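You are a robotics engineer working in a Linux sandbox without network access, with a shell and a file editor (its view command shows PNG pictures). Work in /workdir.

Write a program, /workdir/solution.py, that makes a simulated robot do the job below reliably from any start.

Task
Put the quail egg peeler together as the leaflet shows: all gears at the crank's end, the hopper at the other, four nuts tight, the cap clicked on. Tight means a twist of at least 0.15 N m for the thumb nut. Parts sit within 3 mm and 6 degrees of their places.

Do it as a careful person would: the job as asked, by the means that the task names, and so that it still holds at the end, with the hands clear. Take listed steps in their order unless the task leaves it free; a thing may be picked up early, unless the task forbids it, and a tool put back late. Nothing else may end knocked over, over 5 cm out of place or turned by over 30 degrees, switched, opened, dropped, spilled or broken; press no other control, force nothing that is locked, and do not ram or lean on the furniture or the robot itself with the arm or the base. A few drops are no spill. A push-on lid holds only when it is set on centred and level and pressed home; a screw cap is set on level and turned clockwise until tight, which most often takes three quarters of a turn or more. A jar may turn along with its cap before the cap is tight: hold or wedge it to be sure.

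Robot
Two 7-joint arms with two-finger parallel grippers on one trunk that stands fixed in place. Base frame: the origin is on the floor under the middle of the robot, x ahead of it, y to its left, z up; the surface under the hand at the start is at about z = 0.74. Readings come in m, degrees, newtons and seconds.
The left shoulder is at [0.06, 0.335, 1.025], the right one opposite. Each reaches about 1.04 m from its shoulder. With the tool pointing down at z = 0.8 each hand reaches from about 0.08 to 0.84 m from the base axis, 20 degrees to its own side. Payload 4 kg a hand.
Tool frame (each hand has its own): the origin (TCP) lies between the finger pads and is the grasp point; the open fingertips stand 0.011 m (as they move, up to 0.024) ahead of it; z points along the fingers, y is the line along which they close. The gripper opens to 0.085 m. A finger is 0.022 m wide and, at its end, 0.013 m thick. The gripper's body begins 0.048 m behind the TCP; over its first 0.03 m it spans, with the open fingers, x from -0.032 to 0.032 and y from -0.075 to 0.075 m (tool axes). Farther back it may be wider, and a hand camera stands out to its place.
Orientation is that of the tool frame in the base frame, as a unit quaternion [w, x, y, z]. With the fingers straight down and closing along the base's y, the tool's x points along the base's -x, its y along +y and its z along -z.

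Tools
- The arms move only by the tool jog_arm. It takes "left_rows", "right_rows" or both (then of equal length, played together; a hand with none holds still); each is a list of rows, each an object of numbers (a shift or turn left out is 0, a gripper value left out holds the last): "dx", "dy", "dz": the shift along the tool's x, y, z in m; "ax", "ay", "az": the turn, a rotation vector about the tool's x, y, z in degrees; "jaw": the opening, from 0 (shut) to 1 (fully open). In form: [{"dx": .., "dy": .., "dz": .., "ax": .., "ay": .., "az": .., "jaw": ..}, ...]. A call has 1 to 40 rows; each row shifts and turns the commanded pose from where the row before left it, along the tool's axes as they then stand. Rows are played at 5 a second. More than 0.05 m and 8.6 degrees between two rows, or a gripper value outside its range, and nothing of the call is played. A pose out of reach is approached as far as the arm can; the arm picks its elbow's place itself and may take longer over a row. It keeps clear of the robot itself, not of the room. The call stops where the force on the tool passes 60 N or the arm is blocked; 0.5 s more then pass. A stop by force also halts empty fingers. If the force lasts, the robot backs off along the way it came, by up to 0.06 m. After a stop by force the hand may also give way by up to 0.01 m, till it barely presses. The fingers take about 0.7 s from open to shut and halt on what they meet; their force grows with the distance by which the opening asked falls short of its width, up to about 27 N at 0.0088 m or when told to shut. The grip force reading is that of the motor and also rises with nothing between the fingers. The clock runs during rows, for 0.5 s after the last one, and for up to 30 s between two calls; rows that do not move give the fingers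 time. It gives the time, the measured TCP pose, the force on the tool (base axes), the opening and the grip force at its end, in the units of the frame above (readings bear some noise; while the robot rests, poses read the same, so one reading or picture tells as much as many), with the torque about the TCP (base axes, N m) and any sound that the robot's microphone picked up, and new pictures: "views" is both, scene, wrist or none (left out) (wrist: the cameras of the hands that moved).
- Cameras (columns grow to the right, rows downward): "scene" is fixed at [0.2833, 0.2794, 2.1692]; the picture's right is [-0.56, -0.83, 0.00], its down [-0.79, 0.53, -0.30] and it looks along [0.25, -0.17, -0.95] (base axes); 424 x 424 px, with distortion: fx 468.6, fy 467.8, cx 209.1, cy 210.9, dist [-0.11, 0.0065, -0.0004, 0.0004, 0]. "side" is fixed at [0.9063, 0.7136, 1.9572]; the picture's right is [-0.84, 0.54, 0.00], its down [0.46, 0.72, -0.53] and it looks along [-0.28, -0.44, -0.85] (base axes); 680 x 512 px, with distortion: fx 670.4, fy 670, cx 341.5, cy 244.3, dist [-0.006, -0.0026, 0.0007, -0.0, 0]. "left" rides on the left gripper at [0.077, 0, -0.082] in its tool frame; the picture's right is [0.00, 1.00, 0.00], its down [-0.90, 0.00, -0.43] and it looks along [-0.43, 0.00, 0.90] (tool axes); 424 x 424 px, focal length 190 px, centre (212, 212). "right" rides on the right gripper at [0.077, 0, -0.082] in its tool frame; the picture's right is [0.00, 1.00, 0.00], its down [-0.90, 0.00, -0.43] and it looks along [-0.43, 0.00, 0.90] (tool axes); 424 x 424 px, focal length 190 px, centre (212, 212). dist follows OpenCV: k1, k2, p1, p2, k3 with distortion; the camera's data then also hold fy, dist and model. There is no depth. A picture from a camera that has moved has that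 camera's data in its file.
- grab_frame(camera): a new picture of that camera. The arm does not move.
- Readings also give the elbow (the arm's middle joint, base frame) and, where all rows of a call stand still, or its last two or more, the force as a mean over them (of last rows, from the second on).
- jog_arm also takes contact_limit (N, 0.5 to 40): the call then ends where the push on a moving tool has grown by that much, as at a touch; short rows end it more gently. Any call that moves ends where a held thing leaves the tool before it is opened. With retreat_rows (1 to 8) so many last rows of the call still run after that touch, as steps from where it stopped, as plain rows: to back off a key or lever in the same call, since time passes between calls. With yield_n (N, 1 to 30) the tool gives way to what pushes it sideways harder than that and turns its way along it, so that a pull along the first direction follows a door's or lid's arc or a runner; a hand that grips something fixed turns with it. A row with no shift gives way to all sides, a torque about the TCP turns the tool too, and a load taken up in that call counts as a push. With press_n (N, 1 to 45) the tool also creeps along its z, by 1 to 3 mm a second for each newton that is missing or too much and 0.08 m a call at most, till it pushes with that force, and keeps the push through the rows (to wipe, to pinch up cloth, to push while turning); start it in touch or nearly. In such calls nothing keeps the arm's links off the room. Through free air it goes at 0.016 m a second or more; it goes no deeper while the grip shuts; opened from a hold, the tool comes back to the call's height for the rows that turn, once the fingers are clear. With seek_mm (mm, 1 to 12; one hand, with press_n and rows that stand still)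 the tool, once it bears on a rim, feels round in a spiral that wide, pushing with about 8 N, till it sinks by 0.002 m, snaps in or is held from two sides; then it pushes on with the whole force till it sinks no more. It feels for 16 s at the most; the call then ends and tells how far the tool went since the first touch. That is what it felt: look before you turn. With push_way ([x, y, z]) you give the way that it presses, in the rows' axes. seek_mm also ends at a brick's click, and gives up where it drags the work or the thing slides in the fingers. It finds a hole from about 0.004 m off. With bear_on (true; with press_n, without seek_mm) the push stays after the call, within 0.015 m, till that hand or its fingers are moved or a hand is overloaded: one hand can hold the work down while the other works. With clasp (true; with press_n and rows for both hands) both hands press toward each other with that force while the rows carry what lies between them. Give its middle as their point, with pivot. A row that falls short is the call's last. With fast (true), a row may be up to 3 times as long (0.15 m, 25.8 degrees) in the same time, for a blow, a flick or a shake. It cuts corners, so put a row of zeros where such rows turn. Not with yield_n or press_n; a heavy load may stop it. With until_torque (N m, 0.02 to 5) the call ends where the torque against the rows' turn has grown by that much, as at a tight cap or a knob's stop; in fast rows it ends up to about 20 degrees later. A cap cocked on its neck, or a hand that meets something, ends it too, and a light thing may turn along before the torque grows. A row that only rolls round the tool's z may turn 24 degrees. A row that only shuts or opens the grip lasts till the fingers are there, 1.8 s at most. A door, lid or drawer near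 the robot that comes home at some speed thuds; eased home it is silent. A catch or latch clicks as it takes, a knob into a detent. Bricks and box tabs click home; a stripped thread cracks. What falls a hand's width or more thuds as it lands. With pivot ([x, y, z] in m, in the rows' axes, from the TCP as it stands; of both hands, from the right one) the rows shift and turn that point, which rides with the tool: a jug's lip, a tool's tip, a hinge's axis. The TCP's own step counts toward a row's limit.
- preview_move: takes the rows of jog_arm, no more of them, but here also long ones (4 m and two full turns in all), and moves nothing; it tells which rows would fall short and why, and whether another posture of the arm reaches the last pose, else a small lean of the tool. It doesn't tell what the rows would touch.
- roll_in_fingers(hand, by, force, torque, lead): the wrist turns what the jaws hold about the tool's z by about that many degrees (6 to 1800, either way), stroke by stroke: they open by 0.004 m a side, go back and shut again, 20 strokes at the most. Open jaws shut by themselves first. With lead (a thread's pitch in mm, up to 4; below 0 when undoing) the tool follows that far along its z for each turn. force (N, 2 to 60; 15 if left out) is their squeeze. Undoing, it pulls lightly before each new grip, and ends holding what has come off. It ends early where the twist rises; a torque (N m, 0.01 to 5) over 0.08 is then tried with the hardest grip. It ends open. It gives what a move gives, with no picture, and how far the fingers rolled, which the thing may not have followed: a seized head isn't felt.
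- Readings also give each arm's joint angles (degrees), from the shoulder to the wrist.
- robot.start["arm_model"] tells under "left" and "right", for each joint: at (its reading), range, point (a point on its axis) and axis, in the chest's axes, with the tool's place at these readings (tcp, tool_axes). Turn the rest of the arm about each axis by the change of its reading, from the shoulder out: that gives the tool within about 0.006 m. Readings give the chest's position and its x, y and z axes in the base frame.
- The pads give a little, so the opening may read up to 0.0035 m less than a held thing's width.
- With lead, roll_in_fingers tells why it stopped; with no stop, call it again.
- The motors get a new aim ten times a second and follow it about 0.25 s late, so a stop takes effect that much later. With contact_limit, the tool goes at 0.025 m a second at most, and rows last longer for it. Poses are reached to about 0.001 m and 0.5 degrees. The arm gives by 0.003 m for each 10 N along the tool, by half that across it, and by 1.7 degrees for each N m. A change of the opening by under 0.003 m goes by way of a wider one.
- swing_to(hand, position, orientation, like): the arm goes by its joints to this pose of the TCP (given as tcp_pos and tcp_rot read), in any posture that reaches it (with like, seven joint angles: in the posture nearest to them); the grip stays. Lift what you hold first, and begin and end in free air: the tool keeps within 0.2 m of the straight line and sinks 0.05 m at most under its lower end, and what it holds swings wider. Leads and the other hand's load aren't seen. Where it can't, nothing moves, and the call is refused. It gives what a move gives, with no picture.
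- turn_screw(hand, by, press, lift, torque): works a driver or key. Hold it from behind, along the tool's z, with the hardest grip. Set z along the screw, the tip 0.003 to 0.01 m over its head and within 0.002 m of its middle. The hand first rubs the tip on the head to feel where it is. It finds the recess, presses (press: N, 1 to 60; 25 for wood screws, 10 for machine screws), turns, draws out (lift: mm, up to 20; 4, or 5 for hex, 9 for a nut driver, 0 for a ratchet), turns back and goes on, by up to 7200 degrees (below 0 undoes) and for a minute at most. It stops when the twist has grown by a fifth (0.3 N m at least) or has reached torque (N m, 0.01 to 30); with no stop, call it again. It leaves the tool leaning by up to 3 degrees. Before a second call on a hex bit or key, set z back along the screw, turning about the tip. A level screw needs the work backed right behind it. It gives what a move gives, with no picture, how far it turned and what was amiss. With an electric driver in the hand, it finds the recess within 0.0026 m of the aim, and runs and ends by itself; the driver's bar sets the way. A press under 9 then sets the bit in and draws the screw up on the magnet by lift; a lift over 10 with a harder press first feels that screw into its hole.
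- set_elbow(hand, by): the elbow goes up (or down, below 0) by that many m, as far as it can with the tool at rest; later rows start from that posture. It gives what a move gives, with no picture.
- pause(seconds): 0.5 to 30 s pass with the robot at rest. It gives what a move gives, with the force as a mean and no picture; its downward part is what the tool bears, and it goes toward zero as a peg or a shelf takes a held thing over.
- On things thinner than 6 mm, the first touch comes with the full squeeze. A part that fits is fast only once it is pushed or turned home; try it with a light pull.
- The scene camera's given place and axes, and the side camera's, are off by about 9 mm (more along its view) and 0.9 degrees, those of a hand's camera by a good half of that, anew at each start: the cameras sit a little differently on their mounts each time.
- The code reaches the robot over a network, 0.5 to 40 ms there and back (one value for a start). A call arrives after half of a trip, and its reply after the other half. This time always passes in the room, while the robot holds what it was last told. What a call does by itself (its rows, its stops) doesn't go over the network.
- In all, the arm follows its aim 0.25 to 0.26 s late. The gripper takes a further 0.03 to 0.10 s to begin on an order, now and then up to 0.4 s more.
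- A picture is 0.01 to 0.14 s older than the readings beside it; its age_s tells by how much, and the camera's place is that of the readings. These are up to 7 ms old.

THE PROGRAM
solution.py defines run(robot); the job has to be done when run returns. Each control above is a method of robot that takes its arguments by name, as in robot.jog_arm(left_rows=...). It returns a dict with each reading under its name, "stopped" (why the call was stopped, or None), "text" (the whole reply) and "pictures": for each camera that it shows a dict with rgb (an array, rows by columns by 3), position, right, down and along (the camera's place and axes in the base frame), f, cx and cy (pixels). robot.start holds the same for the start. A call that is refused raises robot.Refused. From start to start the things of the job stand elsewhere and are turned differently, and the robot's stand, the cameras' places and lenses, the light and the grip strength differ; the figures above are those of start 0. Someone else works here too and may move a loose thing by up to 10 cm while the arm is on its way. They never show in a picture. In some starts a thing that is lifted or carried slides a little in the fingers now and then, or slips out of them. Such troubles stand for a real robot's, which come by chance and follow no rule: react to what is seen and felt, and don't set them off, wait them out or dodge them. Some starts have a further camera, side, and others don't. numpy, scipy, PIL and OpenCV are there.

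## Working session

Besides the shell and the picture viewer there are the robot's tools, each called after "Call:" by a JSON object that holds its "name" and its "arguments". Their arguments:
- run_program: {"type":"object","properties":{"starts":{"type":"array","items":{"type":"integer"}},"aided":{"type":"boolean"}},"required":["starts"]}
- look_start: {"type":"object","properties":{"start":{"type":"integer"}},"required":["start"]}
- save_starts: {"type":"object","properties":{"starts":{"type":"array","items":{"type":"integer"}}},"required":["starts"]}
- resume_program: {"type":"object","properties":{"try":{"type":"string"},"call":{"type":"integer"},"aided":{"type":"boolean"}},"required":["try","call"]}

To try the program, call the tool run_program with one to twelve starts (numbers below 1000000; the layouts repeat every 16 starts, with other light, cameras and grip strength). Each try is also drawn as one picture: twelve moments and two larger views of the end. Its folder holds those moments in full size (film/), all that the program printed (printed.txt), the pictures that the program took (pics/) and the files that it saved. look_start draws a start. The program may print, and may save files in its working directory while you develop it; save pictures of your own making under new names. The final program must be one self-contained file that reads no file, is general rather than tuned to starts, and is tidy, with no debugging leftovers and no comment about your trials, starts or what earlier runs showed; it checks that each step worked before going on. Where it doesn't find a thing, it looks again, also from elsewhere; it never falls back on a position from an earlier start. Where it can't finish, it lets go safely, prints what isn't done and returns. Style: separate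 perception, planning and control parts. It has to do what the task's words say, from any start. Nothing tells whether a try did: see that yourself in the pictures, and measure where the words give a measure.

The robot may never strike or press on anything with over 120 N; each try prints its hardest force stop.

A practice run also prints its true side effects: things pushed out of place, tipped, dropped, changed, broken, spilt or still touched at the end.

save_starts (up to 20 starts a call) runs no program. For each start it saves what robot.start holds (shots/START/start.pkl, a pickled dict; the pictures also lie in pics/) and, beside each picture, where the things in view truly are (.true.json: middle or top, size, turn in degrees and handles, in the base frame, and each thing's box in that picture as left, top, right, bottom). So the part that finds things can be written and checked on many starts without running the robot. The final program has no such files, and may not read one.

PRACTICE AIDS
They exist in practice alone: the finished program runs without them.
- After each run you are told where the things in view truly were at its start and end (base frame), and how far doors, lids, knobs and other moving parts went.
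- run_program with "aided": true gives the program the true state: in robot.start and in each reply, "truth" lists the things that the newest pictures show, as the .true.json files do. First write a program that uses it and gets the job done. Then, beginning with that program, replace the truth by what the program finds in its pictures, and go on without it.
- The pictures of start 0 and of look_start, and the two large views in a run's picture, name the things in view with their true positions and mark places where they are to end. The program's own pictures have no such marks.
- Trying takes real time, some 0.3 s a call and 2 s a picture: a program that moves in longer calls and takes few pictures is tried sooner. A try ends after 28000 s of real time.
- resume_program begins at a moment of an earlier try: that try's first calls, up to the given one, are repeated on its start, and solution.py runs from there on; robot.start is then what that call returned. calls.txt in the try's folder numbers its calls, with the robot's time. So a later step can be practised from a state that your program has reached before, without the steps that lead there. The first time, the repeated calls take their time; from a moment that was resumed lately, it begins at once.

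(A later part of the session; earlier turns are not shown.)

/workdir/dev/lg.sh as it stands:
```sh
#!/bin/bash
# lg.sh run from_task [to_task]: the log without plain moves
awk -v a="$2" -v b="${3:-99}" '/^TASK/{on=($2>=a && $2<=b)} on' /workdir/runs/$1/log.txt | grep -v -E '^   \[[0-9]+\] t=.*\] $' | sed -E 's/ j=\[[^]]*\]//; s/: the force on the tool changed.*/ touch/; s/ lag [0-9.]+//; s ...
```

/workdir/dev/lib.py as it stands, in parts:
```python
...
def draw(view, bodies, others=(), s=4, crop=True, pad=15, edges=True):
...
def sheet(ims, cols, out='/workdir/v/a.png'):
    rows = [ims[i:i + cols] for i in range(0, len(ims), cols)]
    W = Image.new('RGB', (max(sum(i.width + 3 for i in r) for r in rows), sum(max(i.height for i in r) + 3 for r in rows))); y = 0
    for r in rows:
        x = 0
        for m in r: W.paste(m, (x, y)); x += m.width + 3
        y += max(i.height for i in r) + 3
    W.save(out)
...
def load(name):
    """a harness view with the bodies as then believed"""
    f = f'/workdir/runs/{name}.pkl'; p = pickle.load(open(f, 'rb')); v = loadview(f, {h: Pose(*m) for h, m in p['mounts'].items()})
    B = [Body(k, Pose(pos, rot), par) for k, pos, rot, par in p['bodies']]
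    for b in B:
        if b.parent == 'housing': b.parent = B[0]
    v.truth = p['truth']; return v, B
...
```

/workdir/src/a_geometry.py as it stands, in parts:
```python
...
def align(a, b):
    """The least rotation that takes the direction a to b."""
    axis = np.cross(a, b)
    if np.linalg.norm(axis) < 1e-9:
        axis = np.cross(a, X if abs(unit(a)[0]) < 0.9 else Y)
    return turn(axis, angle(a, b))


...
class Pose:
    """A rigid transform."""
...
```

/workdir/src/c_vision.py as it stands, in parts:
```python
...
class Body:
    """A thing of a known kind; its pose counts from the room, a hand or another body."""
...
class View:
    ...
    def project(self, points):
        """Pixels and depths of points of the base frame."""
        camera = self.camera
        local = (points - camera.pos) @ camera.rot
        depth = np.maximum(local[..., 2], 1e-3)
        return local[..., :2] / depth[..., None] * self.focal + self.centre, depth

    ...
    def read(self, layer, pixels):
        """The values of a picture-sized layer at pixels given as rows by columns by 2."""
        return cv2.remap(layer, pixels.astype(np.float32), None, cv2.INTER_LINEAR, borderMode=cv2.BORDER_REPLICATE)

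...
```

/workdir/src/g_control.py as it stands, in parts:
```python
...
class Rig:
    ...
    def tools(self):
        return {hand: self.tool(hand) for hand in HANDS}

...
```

```bash
cd /workdir; W=180 dev/lg.sh 023_start70 0 0 | awk '/search nut/{on=1} on' | grep -v -E "refit (plate|roller|bar|worm|basket|hood|hopper|gear|crank)|refine (plate|roller|bar|worm|basket|hood|hopper|gear|crank)" | head -60; cat src/c_vision.py
```

```text
  search nut
     0.87 [440.9,-166.7,747.4] yaw 0.3 tilt [-1.6,0.9] true-fit [-1.0,0.5,0.6] yaw -91.0 tilt 0
     0.86 [419.7,-209.0,747.1] yaw -0.4 tilt [0.5,0.5] true-fit [20.3,43.1,0.9] yaw -91.0 tilt 0
     0.85 [421.8,-89.4,747.5] yaw -0.1 tilt [-1.1,0.4] true-fit [-0.9,0.2,0.5] yaw -101.0 tilt 0
     0.60 [554.7,515.0,758.3] yaw -0.3 tilt [-1.4,-0.7] true-fit [-144.6,-557.1,-14.3] yaw -158.0 tilt 50
     0.58 [779.5,304.9,751.8] yaw 0.3 tilt [-2.8,-0.2] true-fit [-369.5,-347.3,-7.8] yaw -158.0 tilt 50
  search cap
     0.77 [467.1,356.7,748.0] yaw -3.1 tilt [-0.6,3.5] 
     0.30 [752.6,-263.8,746.8] yaw 0.0 tilt [-0.2,0.2] 
  refit nut 0.84 n=211 [440.3,-166.8,747.2] yaw 0.2 tilt [-2.1,1.9] moved [-0.5,-0.1,-0.1] [-0.4,1.1,-0.1] true-fit [-0.6,0.6,0.8] yaw -91.0 tilt 0
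  refine nut 0.84 [441.1,-166.2,748.0] yaw 0.2 tilt [0,0] true-fit [-1.1,0.2,0] yaw -91.0 tilt 0
  refit nut 0.86 n=211 [419.6,-209.0,747.0] yaw -0.4 tilt [0.5,0.5] moved [-0.1,0,0] [0,0,0] true-fit [20.4,43.1,1.0] yaw -91.0 tilt 0
  refine nut 0.85 [420.1,-208.8,748.0] yaw -0.4 tilt [0,0] true-fit [19.9,42.8,0] yaw -91.0 tilt 0
  refit nut 0.84 n=184 [421.4,-89.5,747.4] yaw -0.1 tilt [-1.1,0.4] moved [-0.4,-0.1,0] [0,0,0] true-fit [-0.5,0.3,0.6] yaw -101.0 tilt 0
  refine nut 0.84 [421.8,-89.2,748.0] yaw -0.1 tilt [0,0] true-fit [-0.8,0.2,0] yaw -101.0 tilt 0
  refit cap 0.79 n=193 [466.8,356.6,747.9] yaw -2.9 tilt [-1.1,6.5] moved [0.1,-0.1,-0.1] [-0.5,2.9,0.2] 
  refine cap 0.78 [468.4,356.8,748.0] yaw -2.9 tilt [0,0] 
   [37] picture v017
   [39] picture v018
  search nut
     0.53 [898.5,406.4,749.6] yaw 0.0 tilt [0,-0.1] true-fit [-488.5,-448.4,-5.6] yaw -158.0 tilt 50
     0.49 [773.5,501.9,749.1] yaw -0.0 tilt [0.6,0.1] true-fit [-363.5,-543.9,-5.1] yaw -158.0 tilt 50
  refit nut 0.72 n=46 [898.5,406.4,749.6] yaw 0.0 tilt [0,-0.1] moved [0,0,0] [0,0,0] true-fit [-488.5,-448.4,-5.6] yaw -158.0 tilt 50
  refine nut 0.73 [898.5,406.4,749.6] yaw 0.0 tilt [0,0] true-fit [-488.5,-448.4,-5.6] yaw -158.0 tilt 50
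  refit nut 0.61 n=65 [773.4,501.9,749.1] yaw -0.0 tilt [0.6,0.1] moved [0,0,0] [0,0,0] true-fit [-363.5,-543.8,-5.1] yaw -158.0 tilt 50
  refine nut 0.61 [773.4,501.8,749.2] yaw -0.0 tilt [0,0] true-fit [-363.4,-543.8,-5.2] yaw -158.0 tilt 50
  search nut
     0.64 [474.0,517.9,758.8] yaw 5.7 tilt [18.7,87.2] true-fit [-70.8,-558.4,-7.9] yaw -158.0 tilt 50
     0.34 [764.2,518.2,758.7] yaw 13.2 tilt [-21.0,85.7] true-fit [-361.0,-561.8,-7.9] yaw -158.0 tilt 50
  refit nut 0.67 n=70 [473.6,518.1,758.1] yaw -10.0 tilt [16.9,86.3] moved [-0.3,0.4,-0.6] [-0.5,-1.2,1.0] true-fit [-70.5,-558.8,-7.3] yaw -158.0 tilt 50
  refine nut 0.64 [473.7,517.9,759.6] yaw 79.5 tilt [16.3,88.5] true-fit [-70.6,-558.7,-8.6] yaw -158.0 tilt 50
  search nut
     0.55 [563.2,403.5,764.6] yaw -132.6 tilt [26.7,-23.3] true-fit [-150.5,-442.5,-19.3] yaw -158.0 tilt 50
     0.42 [491.1,506.2,755.2] yaw -151.0 tilt [17.8,-31.6] true-fit [-77.5,-546.2,-9.8] yaw -158.0 tilt 50
  refit nut 0.65 n=91 [560.9,400.7,766.1] yaw -136.1 tilt [46.1,-4.0] moved [0,-4.8,0.6] [17.4,13.8,13.1] true-fit [-150.5,-437.7,-19.9] yaw -158.0 tilt 50
  refine nut 0.55 [560.6,399.3,765.6] yaw -131.4 tilt [36.4,-2.9] true-fit [-150.2,-437.2,-20.2] yaw -158.0 tilt 50
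  refit nut 0.63 n=96 [494.0,506.2,753.0] yaw -150.8 tilt [13.8,-46.2] moved [1.5,0.6,-3.2] [-0.8,-13.3,-6.2] true-fit [-79.0,-546.7,-6.7] yaw -158.0 tilt 50
  refine nut 0.55 [491.8,505.5,751.6] yaw -152.9 tilt [10.5,-35.0] true-fit [-77.8,-546.3,-6.2] yaw -158.0 tilt 50
  search nut
     0.59 [903.7,399.5,763.9] yaw -180.0 tilt [-86.3,157.7] true-fit [-493.7,-441.6,-5.9] yaw -158.0 tilt 50
     0.47 [775.4,501.2,765.0] yaw 179.9 tilt [-176.0,-35.7] true-fit [-365.4,-543.3,-7.0] yaw -158.0 tilt 50
  refit nut 0.74 n=50 [914.8,401.1,762.0] yaw -179.6 tilt [-128.4,123.7] moved [11.2,1.6,-1.8] [1.1,-1.0,0.4] true-fit [-504.9,-443.2,-4.0] yaw -158.0 tilt 50
  refine nut 0.73 [915.0,401.3,762.1] yaw -179.6 tilt [0,180.0] true-fit [-505.0,-443.3,-4.1] yaw -158.0 tilt 50
  refit nut 0.62 n=73 [775.3,501.2,765.1] yaw 179.9 tilt [-178.3,-17.3] moved [-0.1,0,0.1] [0.4,0,-0.1] true-fit [-365.3,-543.3,-7.1] yaw -158.0 tilt 50
  refine nut 0.63 [775.3,501.2,765.0] yaw 179.9 tilt [-94.7,-153.1] true-fit [-365.3,-543.2,-7.0] yaw -158.0 tilt 50
  pick_out 0.61 [473.7,517.9,759.6] yaw 79.5 tilt [16.3,88.5] true-fit [-70.6,-558.7,-8.6] yaw -158.0 tilt 50
   [41] picture v019
   [43] picture v020
  search nut
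     0.50 [868.6,472.9,748.2] yaw -0.0 tilt [0,-0.2] true-fit [-458.6,-514.9,-4.2] yaw -158.0 tilt 50
     0.38 [868.5,604.1,747.7] yaw 0.1 tilt [0.3,-0.1] true-fit [-458.4,-646.1,-3.7] yaw -158.0 tilt 50
  refit nut 0.75 n=42 [868.7,472.9,748.2] yaw -0.0 tilt [0,-0.2] moved [0.1,0,0] [0,0,0] true-fit [-458.7,-514.9,-4.2] yaw -158.0 tilt 50
  refine nut 0.75 [868.7,473.0,748.1] yaw -0.0 tilt [0,0] true-fit [-458.7,-515.0,-4.1] yaw -158.0 tilt 50
  search nut
     0.71 [766.8,523.2,758.3] yaw -177.4 tilt [23.3,87.6] true-fit [-363.6,-563.4,-7.3] yaw -158.0 tilt 50
     0.60 [778.5,305.4,759.6] yaw 112.8 tilt [86.2,29.0] true-fit [-370.7,-340.8,-8.5] yaw -158.0 tilt 50
  refit nut 0.77 n=46 [766.3,523.1,758.4] yaw 174.5 tilt [23.9,89.7] moved [-0.5,-0.1,-0.2] [0.3,2.3,0] true-fit [-363.0,-563.3,-7.1] yaw -158.0 tilt 50
  refine nut 0.76 [766.1,523.1,758.0] yaw -105.6 tilt [24.1,86.7] true-fit [-362.8,-563.3,-7.0] yaw -158.0 tilt 50
  refit nut 0.78 n=82 [778.3,305.7,759.3] yaw 110.3 tilt [87.8,30.7] moved [-0.1,0.3,-0.5] [2.0,0.7,0.6] true-fit [-370.6,-341.1,-8.0] yaw -158.0 tilt 50
  refine nut 0.75 [778.2,305.7,758.7] yaw -160.8 tilt [85.0,29.6] true-fit [-370.5,-341.0,-7.7] yaw -158.0 tilt 50

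# =============================================================================
# Perception
# =============================================================================

# The ranges of hue, saturation and value in which the parts' colours show.
PAINTS = {GREEN: ((68, 125), (0.18, 0.6), (0.15, 1)), YELLOW: ((37, 52), (0.48, 1), (0.3, 1)),
          WHITE: ((15, 70), (0, 0.26), (0.5, 1)), ORANGE: ((10, 18), (0.58, 1), (0.25, 1)),
          STEEL: ((-180, 180), (0, 0.15), (0.4, 1)), BRASS: ((36, 70), (0.1, 1), (0.28, 1)),
          BLUE: ((200, 235), (0.33, 1), (0.1, 0.8)), BLACK: ((-180, 180), (0, 0.3), (0, 0.52)),
          RED: ((-5, 13), (0.48, 1), (0.22, 1)), WOOD: ((15, 32), (0.33, 0.75), (0.15, 0.9))}
# The ratings from which a sighting is worth a closer look, is taken for true, and leaves no doubt.
POSSIBLE, CONVINCING, SURE = 0.4, 0.55, 0.68


class Body:
    """A thing of a known kind; its pose counts from the room, a hand or another body."""

    def __init__(self, kind, pose, parent=None):
        self.kind, self.shape, self.pose, self.parent = kind, SHAPES[kind], pose, parent

    @property
    def held(self):
        return isinstance(self.parent, str)

    def place(self, tools=None):
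        """The pose in the base frame, given the poses of the hands."""
        return self.frame(tools) @ self.pose

    def attach(self, parent, tools=None):
        """Gives the body another parent and leaves it where it is."""
        place, self.parent = self.place(tools), parent
        self.pose = self.frame(tools).inv() @ place

    def frame(self, tools=None):
        if self.parent is None:
            return Pose()
        return tools[self.parent] if self.held else self.parent.place(tools)


class View:
    """A hand camera's picture, with the state of both hands when it was taken."""

    def __init__(self, picture, hand, tools, widths, mounts):
        self.hand, self.tools, self.mounts = hand, dict(tools), mounts
        self.image = cv2.GaussianBlur(picture['rgb'].astype(np.float32), (0, 0), 0.6)
        u, _, vt = np.linalg.svd(np.c_[picture['right'], picture['down'], picture['along']])
        self.given = Pose(picture['position'], u @ vt)
        self.focal, self.centre = picture['f'], np.array([picture['cx'], picture['cy']]) - 0.5
        self.size = np.array(self.image.shape[1::-1])
        self.grippers = [(gripper_shape(round(widths[h] / MM), 1), tools[h]) for h in tools]
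        self.layers = {}

    @property
    def camera(self):
        return self.given @ self.mounts[self.hand]

    def project(self, points):
        """Pixels and depths of points of the base frame."""
        camera = self.camera
        local = (points - camera.pos) @ camera.rot
        depth = np.maximum(local[..., 2], 1e-3)
        return local[..., :2] / depth[..., None] * self.focal + self.centre, depth

    def rays(self, pixels):
        flat = (np.asarray(pixels, float) - self.centre) / self.focal
        return unit(np.concatenate([flat, np.ones(flat.shape[:-1] + (1,))], -1) @ self.camera.rot.T)

    def sees(self, points, bodies):
        """Which points lie in the picture with neither a body nor a gripper before them."""
        pixels, depth = self.project(points)
        seen = (depth > 0.02) & (pixels > 3).all(1) & (pixels < self.size - 4).all(1)
        eye = self.camera.pos
        for shape, pose in self.grippers + [(b.shape, b.place(self.tools)) for b in bodies]:
            back = pose.inv()
            seen[seen] = ~shape.blocks(back(points[seen]), back(eye))
        return seen

    def read(self, layer, pixels):
        """The values of a picture-sized layer at pixels given as rows by columns by 2."""
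        return cv2.remap(layer, pixels.astype(np.float32), None, cv2.INTER_LINEAR, borderMode=cv2.BORDER_REPLICATE)

    def paint(self, colour, shaded=False):
        """A layer that tells how well each pixel goes with a colour, from 0 to 1."""
        if (colour, shaded) not in self.layers:
            hue, sat, value = np.moveaxis(cv2.cvtColor(self.image / 255, cv2.COLOR_RGB2HSV), 2, 0)
            hues, sats, values = PAINTS[colour]
            off = [(np.abs(wrap(hue - np.mean(hues))) - np.ptp(hues) / 2) * np.maximum(sat - 0.06, 0) / 2.5,
                   np.maximum(sats[0] - sat, sat - sats[1]) / 0.06,
                   np.maximum(values[0] * (0.5 if shaded else 1) - value, value - values[1]) / 0.08]
            self.layers[colour, shaded] = np.exp(-sum(np.maximum(o, 0) ** 2 for o in off) / 2).astype(np.float32)
        return self.layers[colour, shaded]

    def ridges(self, reach):
        """Eight layers that tell how clear an edge of each direction is within reach pixels."""
        if ('ridges', reach) not in self.layers:
            gx, gy = (cv2.Sobel(self.image, cv2.CV_32F, *order) / 8 for order in ((1, 0), (0, 1)))
            total, layers = (gx * gx + gy * gy).sum(2) + 1e-3, []
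            for t in np.arange(8) * math.pi / 8:
                energy = ((gx * math.cos(t) + gy * math.sin(t)) ** 2).sum(2)
                clear = np.minimum(np.sqrt(energy) / 9, 1) * (energy / total) ** 3
                layers.append(sum(cv2.dilate(clear, np.ones((2 * r + 1, 2 * r + 1))) for r in (reach // 2, reach)) / 2)
            self.layers['ridges', reach] = np.array(layers)
        return self.layers['ridges', reach]

    def skin(self, body, others):
        """The skin samples of a body that the view shows: points in the body's frame, and colours."""
        pose, skin = body.place(self.tools), body.shape.skin
        eye = pose.inv()(self.camera.pos)
        skin = skin[((unit(eye - skin[:, :3]) * skin[:, 3:6]).sum(1) > 0.25) & (skin[:, 6] != CLEAR)]
        skin = skin[self.sees(pose(skin[:, :3] + skin[:, 3:6] * MM), [body] + [b for b in others if b is not body])]
        return skin[:, :3], skin[:, 6].astype(int)


class Trace:
    """The edge samples of one body that one view shows, and the picture's edges near them."""

    def __init__(self, view, body, others):
        self.view, self.body = view, body
        pose = body.place(view.tools)
        points, tangents, out, rim, owner = body.shape.outline(pose.inv()(view.camera.pos))
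        seen = view.sees(pose(points + out * 1.3 * MM), [body])
        lifted = pose(points[seen] + out[seen] * 0.5 * MM) + Z * 1.5 * MM  # off whatever the body stands on
        seen[seen] = view.sees(lifted, [b for b in others if b is not body])
        self.share = seen.mean() if len(seen) else 0.0
        self.points, self.tangents, self.out = points[seen], tangents[seen], out[seen]
        self.rim, self.solid, self.colour = rim[seen], owner[seen, 0].astype(int), owner[seen, 1].astype(int)

    def __len__(self):
        return len(self.points)

    def lay(self):
        """The samples' pixels, and their normals in the picture, pointing off the body."""
        pose = self.body.place(self.view.tools)
        pixels, ahead, aside = (self.view.project(pose(self.points + step * 1e-4))[0]
                                for step in (0, self.tangents, self.out))
        normals = unit((ahead - pixels)[:, ::-1] * [1, -1])
        return pixels, normals * np.where(((aside - pixels) * normals).sum(1) < 0, -1, 1)[:, None]

    def weights(self):
        """How much each sample tells: a silhouette more than a fold, a rare direction more than a common one."""
        normals, plain = self.lay()[1], np.where(self.rim, 1, 0.4)
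        weights = plain / (np.exp((normals @ normals.T - 1) * 12) @ plain + 1) ** 0.7
        return weights * plain.sum() / weights.sum()

    def search(self, reach):
        """Finds the three best colour steps across each sample, up to reach pixels away."""
        self.pixels, self.normals = self.lay()
        steps = np.arange(-reach - 1, reach + 1.01, 0.5)
        line = self.pixels[:, None] + self.normals[:, None] * steps[:, None]
        along = (self.normals[:, ::-1] * [1, -1])[:, None]
        profile = sum(self.view.read(self.view.image, line + along * k) for k in (-1, 0, 1)) / 3
        slope = np.linalg.norm(profile[:, 2:] - profile[:, :-2], axis=2)
        before, here, after = slope[:, :-2], slope[:, 1:-1], slope[:, 2:]
        strength = np.where((here > before) & (here >= after) & (here > 4), here, 0)
        offset = steps[2:-2] + 0.25 * (after - before) / np.maximum(2 * here - before - after, 1e-6)
        best = np.argsort(-strength, axis=1)[:, :3]
        self.offsets = np.take_along_axis(offset, best, 1)
        strength = np.take_along_axis(strength, best, 1)
        self.strengths = np.minimum(strength / 20, 1) * np.sqrt(strength / np.maximum(strength[:, :1], 1e-6))

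    def errors(self, scale):
        """Each sample's distance to its likeliest edge, its weight, and its place as the camera has it."""
        camera = self.view.camera
        local = (self.body.place(self.view.tools)(self.points) - camera.pos) @ camera.rot
        pixels = local[:, :2] / local[:, 2:] * self.view.focal + self.view.centre
        misses = self.offsets - ((pixels - self.pixels) * self.normals).sum(1)[:, None]
        weights = self.strengths / (1 + (misses / scale) ** 2) ** 2
        rows, best = np.arange(len(self)), weights.argmax(1)
        return misses[rows, best], weights[rows, best] * np.where(self.rim, 1, 0.5), local


def fit(views, bodies, slack, others=(), reaches=(5, 3, 2), mount_slack=None):
    """Moves the bodies till their edges lie on those of the pictures.

    slack gives, for each body, how far it may shift (mm) and turn (degrees) about the axes of
    its frame. With mount_slack the cameras' places on their mounts are fitted as well.
    """
    hands = sorted({v.hand for v in views}) if mount_slack else []
    mounts = views[0].mounts
    scales = np.repeat([MM, math.radians(1)], 3)
    prior = np.concatenate([1 / (np.array(s) * scales) ** 2 for s in list(slack) + [mount_slack] * len(hands)])
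    gone = np.zeros(len(prior))
    scene = list(bodies) + [b for b in others if b not in bodies]
    for reach in reaches:
        traces = [(k, Trace(v, b, scene)) for k, b in enumerate(bodies) for v in views]
        traces = [(k, t) for k, t in traces if len(t)]
        for _, trace in traces:
            trace.search(reach)
        for scale in np.array([1, 0.7, 0.5, 0.4, 0.35]) * reach:
            normal, pull = np.diag(prior), -prior * gone
            for k, trace in traces:
                view, body = trace.view, trace.body
                miss, weight, local = trace.errors(scale)
                rate = np.c_[trace.normals, -(trace.normals * local[:, :2]).sum(1) / local[:, 2]]
                rate *= view.focal / local[:, 2:]
                shift = rate @ view.camera.rot.T @ body.frame(view.tools).rot
                lever = (trace.points - body.shape.middle) @ body.pose.rot.T
                rows, columns = np.c_[shift, np.cross(lever, shift)], np.arange(6) + 6 * k
                if hands:
                    rows = np.c_[rows, -rate, -np.cross(local, rate)]
                    columns = np.r_[columns, np.arange(6) + 6 * (len(bodies) + hands.index(view.hand))]
                normal[np.ix_(columns, columns)] += rows.T @ (rows * weight[:, None])
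                pull[columns] += rows.T @ (weight * miss)
            step = np.linalg.solve(normal, pull)
            gone += step
            step = step.reshape(-1, 6)
            for body, move in zip(bodies, step):
                spin = cv2.Rodrigues(move[3:])[0]
                body.pose = body.pose.turned(spin, body.pose(body.shape.middle)).shifted(move[:3])
            for hand, move in zip(hands, step[len(bodies):]):
                mounts[hand] = mounts[hand] @ Pose(move[:3], cv2.Rodrigues(move[3:])[0])


def support(views, body, others=()):
    """The share of the body's visible outline that lies on edges, and the number of samples."""
    hits = count = 0
    for view in views:
        trace = Trace(view, body, others)
        if len(trace):
            trace.search(2)
            weight = trace.weights()
            hits += weight @ (np.minimum(trace.strengths * 2, 1) * np.exp(-trace.offsets ** 2 / 2)).max(1)
            count += weight.sum()
    return hits / max(count, 1), count
```

```bash
cd /workdir; cat > dev/q.py <<'E'
exec(open('/workdir/dev/lib.py').read())
ims=[]
for n in ('v019','v020','v009','v010'):
    v,B=load('023_start70/'+n); b=Body('nut',Pose([.7661,.5231,.758],align(Z,Rotation.from_rotvec([24.1,86.7,0],degrees=True).apply(Z))))
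    b2=Body('nut',Pose([.410,-.042,.744]))
    ims.append(draw(v,[b,b2],s=1.6,crop=False))
sheet(ims,2)
E
python dev/q.py
```

```text
(no output)
```

View /workdir/v/a.png

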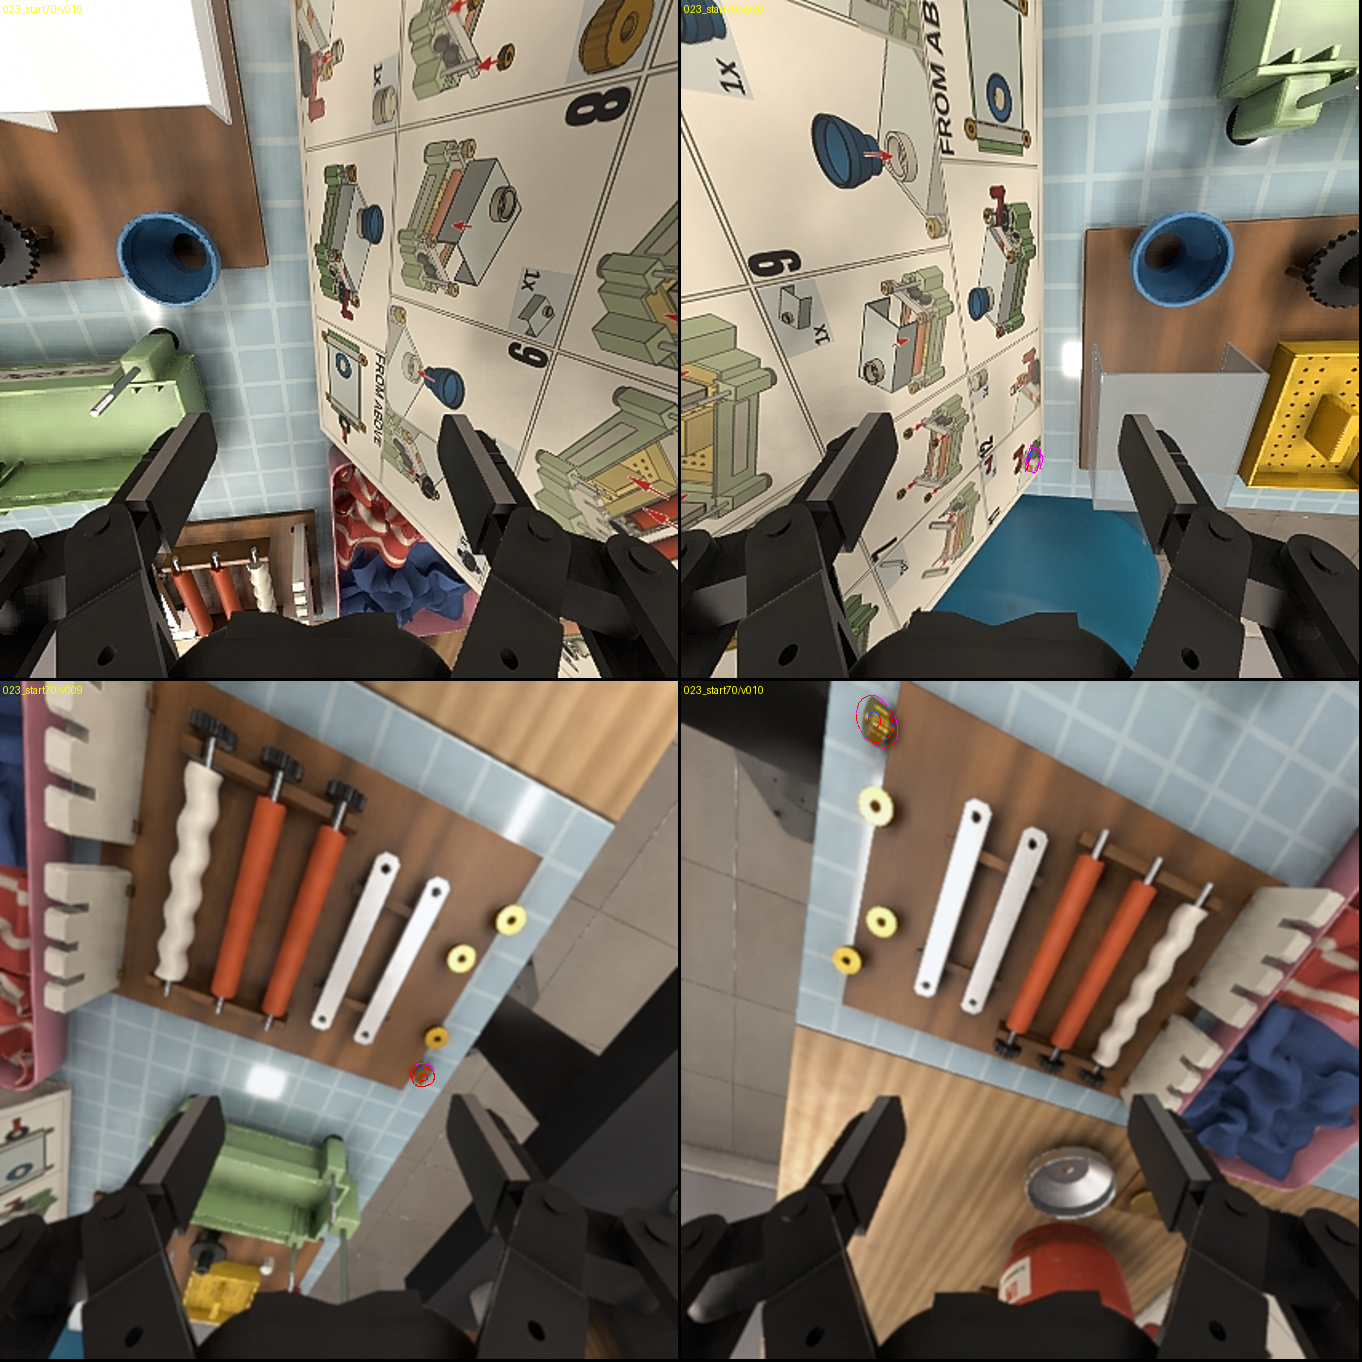

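```bash
cd /workdir; grep -n -E "^TASK|PRINT" runs/023_start76/log.txt | sed -n 11,26p | cut -c1-120; grep -A22 survey runs/023_start76/log.txt | grep nut; W=200 dev/lg.sh 023_start76 18 19 | grep -v -E "^     0\.[0-4]|refit|watch_h|search" | head -64
```

```text
387:TASK 10 fitting the nut (8,) after call 188 t=401 wall 19:47:27
417:TASK 11 running a nut down (8,) after call 206 t=442 wall 19:48:39
435:TASK 12 fitting the nut (9,) after call 218 t=519 wall 19:50:26
465:TASK 13 tightening a nut (9,) after call 236 t=553 wall 19:51:13
489:TASK 14 tightening a nut (8,) after call 252 t=675 wall 19:54:36
506:TASK 15 tightening a nut (9,) after call 261 t=717 wall 19:55:40
518:TASK 16 fitting the nut (10,) after call 267 t=768 wall 19:57:08
548:TASK 17 running a nut down (10,) after call 285 t=794 wall 19:57:45
564:TASK 18 fitting the nut (11,) after call 295 t=853 wall 19:59:23
568:PRINT While fitting the nut: there is no way to take the nut to its place.
605:PRINT While fitting the nut: the nut has left the fingers.
663:TASK 19 tightening a nut (11,) after call 331 t=977 wall 20:02:42
676:PRINT While tightening a nut: the nut does not come tight.
683:PRINT While tightening a nut: the nut does not come tight.
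690:PRINT While tightening a nut: the nut does not come tight.
697:PRINT While tightening a nut: the nut does not come tight.
      nut [381.0, -151.4, 740.0] yaw -0.2 tilt [0.0, 0.0]
      nut [390.2, -197.4, 740.0] yaw -0.1 tilt [0.0, 0.0]
      nut [411.2, -62.6, 740.0] yaw 0.3 tilt [0.0, 0.0]
      nut [454.2, -351.0, 751.6] yaw 1.7 tilt [-90.0, -2.7]
TASK 18 fitting the nut (11,) after call 295 t=853 wall 19:59:23
  assignment [454.2,-351.0,751.6] yaw 1.7 tilt [-90.0,-2.7] None
  righting [454.2,-351.0,751.6] yaw 91.7 tilt [-90.0,-2.7] None -> 
  relay None -> None
PRINT While fitting the nut: there is no way to take the nut to its place.
   [298] picture v075
   [300] picture v076
     0.68 [453.6,-343.9,743.6] yaw 0.0 tilt [-0.5,0.2] true-fit [119.4,377.9,80.4] yaw 57.0 tilt 0
  refine nut 0.69 [453.6,-343.6,740.0] yaw 0.0 tilt [0,0] true-fit [119.4,377.6,84.0] yaw 57.0 tilt 0
     0.79 [454.3,-333.6,755.0] yaw 81.0 tilt [90.1,-5.3] true-fit [119.1,374.6,76.1] yaw 57.0 tilt 0
  refine nut 0.83 [453.5,-333.2,751.5] yaw -0.1 tilt [90.0,-0.2] true-fit [119.5,374.2,79.5] yaw 57.0 tilt 0
     0.67 [448.5,-345.4,745.1] yaw 17.7 tilt [-10.4,35.5] true-fit [120.5,378.2,80.3] yaw 57.0 tilt 0
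  refine nut 0.66 [448.5,-345.0,743.7] yaw 17.3 tilt [-9.0,35.4] true-fit [120.4,378.0,81.7] yaw 57.0 tilt 0
     0.65 [453.5,-343.2,759.5] yaw -179.9 tilt [152.2,94.5] true-fit [119.5,377.2,78.5] yaw 57.0 tilt 0
  refine nut 0.73 [446.5,-343.7,757.9] yaw -170.0 tilt [15.3,132.4] true-fit [121.4,378.3,77.9] yaw 57.0 tilt 0
  pick_out 0.83 [453.5,-333.2,751.5] yaw -0.1 tilt [90.0,-0.2] true-fit [119.5,374.2,79.5] yaw 57.0 tilt 0
  assignment [453.5,-333.2,751.5] yaw -0.1 tilt [90.0,-0.2] None
  righting [453.5,-333.2,751.5] yaw -90.1 tilt [90.0,-0.2] right cost 16.6 grip [-16.0,0,26.0] tilt 53 skew 0 -> [510.0,420.0,748.0] yaw 90.0 tilt [0,0] world tilts 37 53
   [302] picture v077
  refine nut 0.85 [453.8,-334.0,751.6] yaw -0.4 tilt [90.0,-0.6] true-fit [119.2,375.0,79.4] yaw 57.0 tilt 0
  feel: False off [-1.4,-0.3,0.1] 
   [306] t=919.2 5 r [454.0,-360.6,793.4] w=0.0 F=[0.4,-0.5,0.1] Tz=0.0 stopped in row 5 (right hand): the held thing left the tool; the commanded pose is now the measured one
PRINT While fitting the nut: the nut has left the fingers.
   [309] picture v078
   [311] picture v079
     0.90 [452.6,-351.1,734.7] yaw -4.4 tilt [-1.1,-0.4] true-fit [120.4,384.9,89.3] yaw 57.0 tilt 0
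  refine nut 0.79 [452.5,-350.8,740.0] yaw -4.4 tilt [0,0] true-fit [120.5,384.8,84.0] yaw 57.0 tilt 0
     0.63 [454.6,-340.2,746.8] yaw -117.2 tilt [87.7,-16.6] true-fit [119.7,381.1,84.1] yaw 57.0 tilt 0
     0.57 [459.1,-351.6,762.7] yaw -17.3 tilt [-20.3,-89.3] true-fit [120.7,384.0,68.4] yaw 57.0 tilt 0
  refine nut 0.82 [453.7,-348.5,736.0] yaw -97.3 tilt [11.0,-5.4] true-fit [120.0,383.8,88.2] yaw 57.0 tilt 0
  refine nut 0.56 [459.0,-351.5,763.2] yaw 76.7 tilt [-20.8,-87.6] true-fit [120.8,383.9,67.8] yaw 57.0 tilt 0
     0.75 [457.8,-349.0,737.2] yaw -157.1 tilt [15.3,-34.3] true-fit [119.1,384.8,88.2] yaw 57.0 tilt 0
  refine nut 0.65 [458.8,-348.3,743.7] yaw -157.0 tilt [14.5,-33.5] true-fit [118.0,384.0,81.7] yaw 57.0 tilt 0
     0.75 [452.7,-350.9,751.8] yaw -180.0 tilt [125.6,-127.7] true-fit [120.4,385.0,86.2] yaw 57.0 tilt 0
  refine nut 0.74 [452.8,-351.2,754.0] yaw 179.9 tilt [-171.4,54.9] true-fit [120.2,385.2,84.0] yaw 57.0 tilt 0
  pick_out 0.82 [453.7,-348.5,736.0] yaw -97.3 tilt [11.0,-5.4] true-fit [120.0,383.8,88.2] yaw 57.0 tilt 0
  assignment [453.7,-348.5,736.0] yaw -97.3 tilt [11.0,-5.4] right cost 5.0 grip [-3.0,1.0,29.0] tilt 10 skew 0
   [313] picture v080
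  refine nut 0.84 [453.5,-349.0,735.9] yaw -97.2 tilt [11.3,-4.7] true-fit [120.1,384.4,88.2] yaw 57.0 tilt 0
  feel: False off [1.1,0.3,1.6] 
   [320] picture v081
   [323] picture v082
   [327] t=964.5 10 r [402.8,47.1,863.2] w=23.1 F=[1.0,1.8,1.1] Tz=0.0 stopped in row 7 (right hand) touch
  feel: True off [-0.2,-1.0,6.4] [-85.0,-68.8,93.4] yaw -90.0 tilt [0.5,-0.2]
   [328] t=974.2 2 r [403.1,49.7,848.5] w=23.1 F=[0.7,1.2,0] Tz=0.01 the right tool went since the first touch: [0,0.002,-0.0016] | stopped in row 2 (right hand): it sank and bears again,or is held fr
   [331] picture v083
TASK 19 tightening a nut (11,) after call 331 t=977 wall 20:02:42
   [333] picture v084
  feel: False off [0.4,0.7,-1.4] 
   [336] t=1006.4 roll_in_fingers r [403.2,49.3,848.3] w=36.1 F=[-0.3,-0.1,0.1] Tz=-0.02 fingers rolled: 360.0 | strokes: 3
   [338] t=1031.9 roll_in_fingers r [403.5,49.6,848.2] w=35.1 F=[-0.2,-0.7,0.1] Tz=-0.02 fingers rolled: 360.0 | strokes: 3
   [340] t=1058.0 roll_in_fingers r [402.2,49.1,848.0] w=35.1 F=[-0.4,-0.2,0.5] Tz=0.03 fingers rolled: 360.0 | strokes: 3
PRINT While tightening a nut: the nut does not come tight.
   [342] t=1084.4 roll_in_fingers r [402.9,49.6,848.4] w=35.1 F=[1.4,-0.2,-0.8] Tz=0.01 fingers rolled: 360.0 | strokes: 3
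   [344] t=1111.0 roll_in_fingers r [403.0,48.8,848.4] w=35.1 F=[0.1,0,0.3] Tz=0.03 fingers rolled: 360.0 | strokes: 3
   [346] t=1137.2 roll_in_fingers r [403.0,49.7,848.0] w=35.1 F=[-0.2,-0.3,-0.5] Tz=0.01 fingers rolled: 360.0 | strokes: 3
PRINT While tightening a nut: the nut does not come tight.
   [348] t=1163.8 roll_in_fingers r [403.3,48.9,848.7] w=35.1 F=[-0.4,-0.2,-0.7] Tz=-0.01 fingers rolled: 360.0 | strokes: 3
   [350] t=1190.4 roll_in_fingers r [403.0,48.8,849.2] w=35.1 F=[-0.2,-0.5,0.2] Tz=-0.01 fingers rolled: 360.0 | strokes: 3
   [352] t=1216.5 roll_in_fingers r [403.4,48.3,848.4] w=35.1 F=[-0.4,-0.3,0.3] Tz=-0.02 fingers rolled: 360.0 | strokes: 3
PRINT While tightening a nut: the nut does not come tight.
   [354] t=1242.8 roll_in_fingers r [403.7,50.4,848.8] w=35.1 F=[0.6,-0.1,0] Tz=0.02 fingers rolled: 360.0 | strokes: 3
   [356] t=1268.3 roll_in_fingers r [402.8,48.4,848.7] w=35.1 F=[-0.2,-0.2,0.9] Tz=0.0 fingers rolled: 360.0 | strokes: 3
   [358] t=1294.7 roll_in_fingers r [402.5,48.2,848.7] w=35.1 F=[0.5,0.2,0.2] Tz=-0.02 fingers rolled: 360.0 | strokes: 3
```

```bash
cd /workdir; grep -A22 survey runs/023_start77/log.txt | cut -c1-80| head -12; W=200 dev/lg.sh 023_start77 5 6 | grep -v -E "^     0\.[0-4]|refit|watch_h|search" | head -50
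```

```text
  survey 
      housing [631.1, 39.1, 740.2] yaw 10.0 tilt [0.0, -0.0]
      board [635.8, -206.4, 740.0] yaw -90.0 tilt [0.0, -0.0]
      board [673.5, 325.1, 740.0] yaw 0.0 tilt [-0.0, -0.0]
      basket [632.2, 376.8, 748.0] yaw 90.1 tilt [-0.0, -0.0]
      roller [673.1, -242.4, 766.0] yaw -89.9 tilt [0.0, -0.0]
      roller [719.4, -242.3, 766.0] yaw -90.0 tilt [0.0, -0.0]
      hood [774.3, 376.8, 748.0] yaw -89.9 tilt [-0.0, -0.0]
      plate [820.5, -180.4, 748.1] yaw 90.1 tilt [-0.0, -0.0]
      plate [821.0, -304.3, 747.7] yaw 89.9 tilt [-0.0, -0.0]
      worm [765.4, -242.4, 766.0] yaw -89.7 tilt [-0.0, 0.0]
      bar [583.8, -242.8, 756.0] yaw 90.1 tilt [0.0, 0.0]
TASK 5 fitting the roller (3,) after call 111 t=290 wall 19:46:35
  assignment [673.1,-242.4,766.0] yaw -89.9 tilt [0,0] right cost 2.4 grip [4.0,0,17.0] tilt 0 skew 0
   [113] picture v034
  refine roller 0.73 [684.3,-241.6,766.0] yaw -90.4 tilt [0,0] true-fit [-0.3,-0.4,0] yaw -91.0 tilt 11
  assignment [684.3,-241.6,766.0] yaw -90.4 tilt [0,0] None
  relay None -> None
PRINT While fitting the roller: there is no way to take the roller to its place.
   [115] picture v035
   [117] picture v036
     0.80 [684.6,-241.6,764.8] yaw -90.5 tilt [0.3,-3.1] true-fit [-0.6,-0.4,1.2] yaw -91.0 tilt 11
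  refine roller 0.77 [684.6,-241.3,766.0] yaw -90.5 tilt [0,0] true-fit [-0.6,-0.7,0] yaw -91.0 tilt 11
  pick_out 0.77 [684.6,-241.3,766.0] yaw -90.5 tilt [0,0] true-fit [-0.6,-0.7,0] yaw -91.0 tilt 11
  assignment [719.4,-242.3,766.0] yaw -90.0 tilt [0,0] None
  relay None -> None
PRINT While fitting the roller: there is no way to take the roller to its place.
   [119] picture v037
   [121] picture v038
     0.80 [730.9,-242.0,765.2] yaw -90.5 tilt [0.2,-4.1] true-fit [-0.9,0,0.8] yaw -91.0 tilt 11
  refine roller 0.78 [730.9,-241.8,766.0] yaw -90.5 tilt [0,0] true-fit [-0.8,-0.2,0] yaw -91.0 tilt 11
  pick_out 0.78 [730.9,-241.8,766.0] yaw -90.5 tilt [0,0] true-fit [-0.8,-0.2,0] yaw -91.0 tilt 11
  assignment [684.6,-241.3,766.0] yaw -90.5 tilt [0,0] right cost 0.9 grip [4.0,0,17.0] tilt 0 skew 0
   [123] picture v039
  refine roller 0.76 [684.5,-241.3,766.0] yaw -90.5 tilt [0,0] true-fit [-0.5,-0.7,0] yaw -91.0 tilt 11
  feel: False off [0.6,0.8,0.9] 
   [129] picture v040
   [131] picture v041
   [135] t=352.8 18 r [585.7,40.0,816.0] w=19.7 F=[0.4,1.1,1.2] Tz=0.02 stopped in row 18 (right hand) touch
  feel: True off [0.5,-0.7,2.9] [1.6,26.2,57.9] yaw -0.0 tilt [0.1,0.2]
   [138] picture v042
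TASK 6 fitting the roller (4,) after call 138 t=356 wall 19:48:17
  assignment [730.9,-241.8,766.0] yaw -90.5 tilt [0,0] None
  relay None -> None
PRINT While fitting the roller: there is no way to take the roller to its place.
   [140] picture v043
   [142] picture v044
     0.80 [731.2,-242.2,765.1] yaw -90.6 tilt [0.3,2.6] true-fit [-1.2,0.2,0.9] yaw -91.0 tilt 11
  refine roller 0.79 [731.2,-242.0,766.0] yaw -90.6 tilt [0,0] true-fit [-1.2,0,0] yaw -91.0 tilt 11
  pick_out 0.79 [731.2,-242.0,766.0] yaw -90.6 tilt [0,0] true-fit [-1.2,0,0] yaw -91.0 tilt 11
  assignment [731.2,-242.0,766.0] yaw -90.6 tilt [0,0] None
  relay None -> None
PRINT While fitting the roller: there is no way to take the roller to its place.
   [144] picture v045
   [146] picture v046
     0.80 [731.2,-242.1,765.1] yaw -90.6 tilt [0.2,-3.6] true-fit [-1.1,0.1,0.9] yaw -91.0 tilt 11
  refine roller 0.79 [731.2,-242.0,766.0] yaw -90.6 tilt [0,0] true-fit [-1.1,0,0] yaw -91.0 tilt 11
  pick_out 0.79 [731.2,-242.0,766.0] yaw -90.6 tilt [0,0] true-fit [-1.1,0,0] yaw -91.0 tilt 11
  assignment [731.2,-242.0,766.0] yaw -90.6 tilt [0,0] None
  relay None -> None
PRINT While fitting the roller: there is no way to take the roller to its place.
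   [148] picture v047
```

```bash
cd /workdir; for r in runs/020_* runs/023_*; do s=${r##*start}; echo "== $r layout $((s%16))"; grep -A22 "  survey" $r/log.txt | grep -E "^      (nut|cap|crank|gear|hopper)" | grep -v -E "tilt \[-?0.0, -?0.0\]" | cut -c1-90; grep -B1 "left the fingers" $r/log.txt | grep -v -E "^--|PRINT" | cut -c1-70; done
```

```text
== runs/020_start49 layout 1
      cap [743.1, -313.5, 750.3] yaw -4.0 tilt [52.2, -5.9]
   [383] t=1279.2 1 r [688.4, -191.7, 968.5] w=0.0 F=[-1.2, -0.1, 0.7]
== runs/020_start50 layout 2
== runs/020_start51 layout 3
== runs/020_start52 layout 4
   [59] t=168.4 5 l [599.8, 378.3, 810.0] w=0.0 F=[-0.9, -0.5, -0.4] T
   [307] t=808.1 1 r [487.4, -281.9, 931.1] w=0.1 F=[0.1, 0.1, -0.7] T
== runs/020_start55 layout 7
== runs/020_start58 layout 10
      nut [355.1, -139.2, 744.3] yaw 1.1 tilt [-1.9, -39.3]
      nut [364.9, -252.4, 754.7] yaw -15.7 tilt [4.9, -53.3] 533s
== runs/023_start64 layout 0
== runs/023_start69 layout 5
== runs/023_start70 layout 6
      nut [766.1, 523.1, 758.0] yaw -105.6 tilt [24.1, 86.7] 1179s
== runs/023_start72 layout 8
== runs/023_start73 layout 9
   [47] t=162.0 1 l [543.0, 374.7, 931.5] w=0.0 F=[-0.2, -0.4, 0.1] Tz
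   [126] t=318.9 5 r [618.4, -246.9, 812.9] w=0.0 F=[-0.4, -0.1, -0.5]
== runs/023_start75 layout 11
      crank [486.1, 485.4, 754.4] yaw -179.9 tilt [0.8, -13.8]
      nut [451.3, -64.8, 740.8] yaw 4.2 tilt [-0.3, -13.2]
      nut [502.6, -275.4, 741.9] yaw 6.5 tilt [13.1, -1.1]
      nut [455.3, -129.5, 743.5] yaw 3.2 tilt [-7.1, -35.8]
== runs/023_start76 layout 12
      nut [454.2, -351.0, 751.6] yaw 1.7 tilt [-90.0, -2.7]
   [307] t=919.9 1 r [453.7, -360.7, 793.2] w=0.0 F=[0.7, 0.0, 0.0] Tz
== runs/023_start77 layout 13
      nut [584.8, -90.5, 738.5] yaw -0.9 tilt [0.4, -1.6]
      nut [518.3, -373.5, 743.6] yaw -1.5 tilt [36.0, -5.9]
== runs/023_start78 layout 14
== runs/023_start79 layout 15
      nut [386.4, -100.7, 750.2] yaw -1.8 tilt [0.8, 21.8] 1026s
   [171] t=377.0 1 r [607.1, -90.0, 933.8] w=0.0 F=[0.5, 0.3, 0.1] Tz=
   [275] t=643.3 1 l [431.9, -166.8, 806.6] w=0.1 F=[1.0, 0.4, -0.1] T
   [298] t=702.1 1 l [456.4, -218.2, 807.8] w=0.2 F=[-0.4, -0.1, 0.7] 
```

```bash
cd /workdir; cat > dev/q.py <<'E'
exec(open('/workdir/dev/lib.py').read())
ims=[]
for n,pt in (('v075',[.453,-.34,.75]),('v077',[.453,-.34,.75]),('v078',[.453,-.35,.745]),('v079',[.453,-.35,.745]),('v080',[.453,-.35,.745]),('v082',None),('v083',[.403,.049,.83]),('v084',[.403,.049,.83])):
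    v,B=load('023_start76/'+n)
    p=np.array(pt) if pt else v.tools[v.hand]([0,0,.02])
    c,r=v.project(p)[0].astype(int); h=40
    ims.append(draw(v,[],s=4,crop=(max(c-h,0),max(r-h,0),c+h,r+h)))
sheet(ims,4)
E
python dev/q.py
```

```text
(no output)
```

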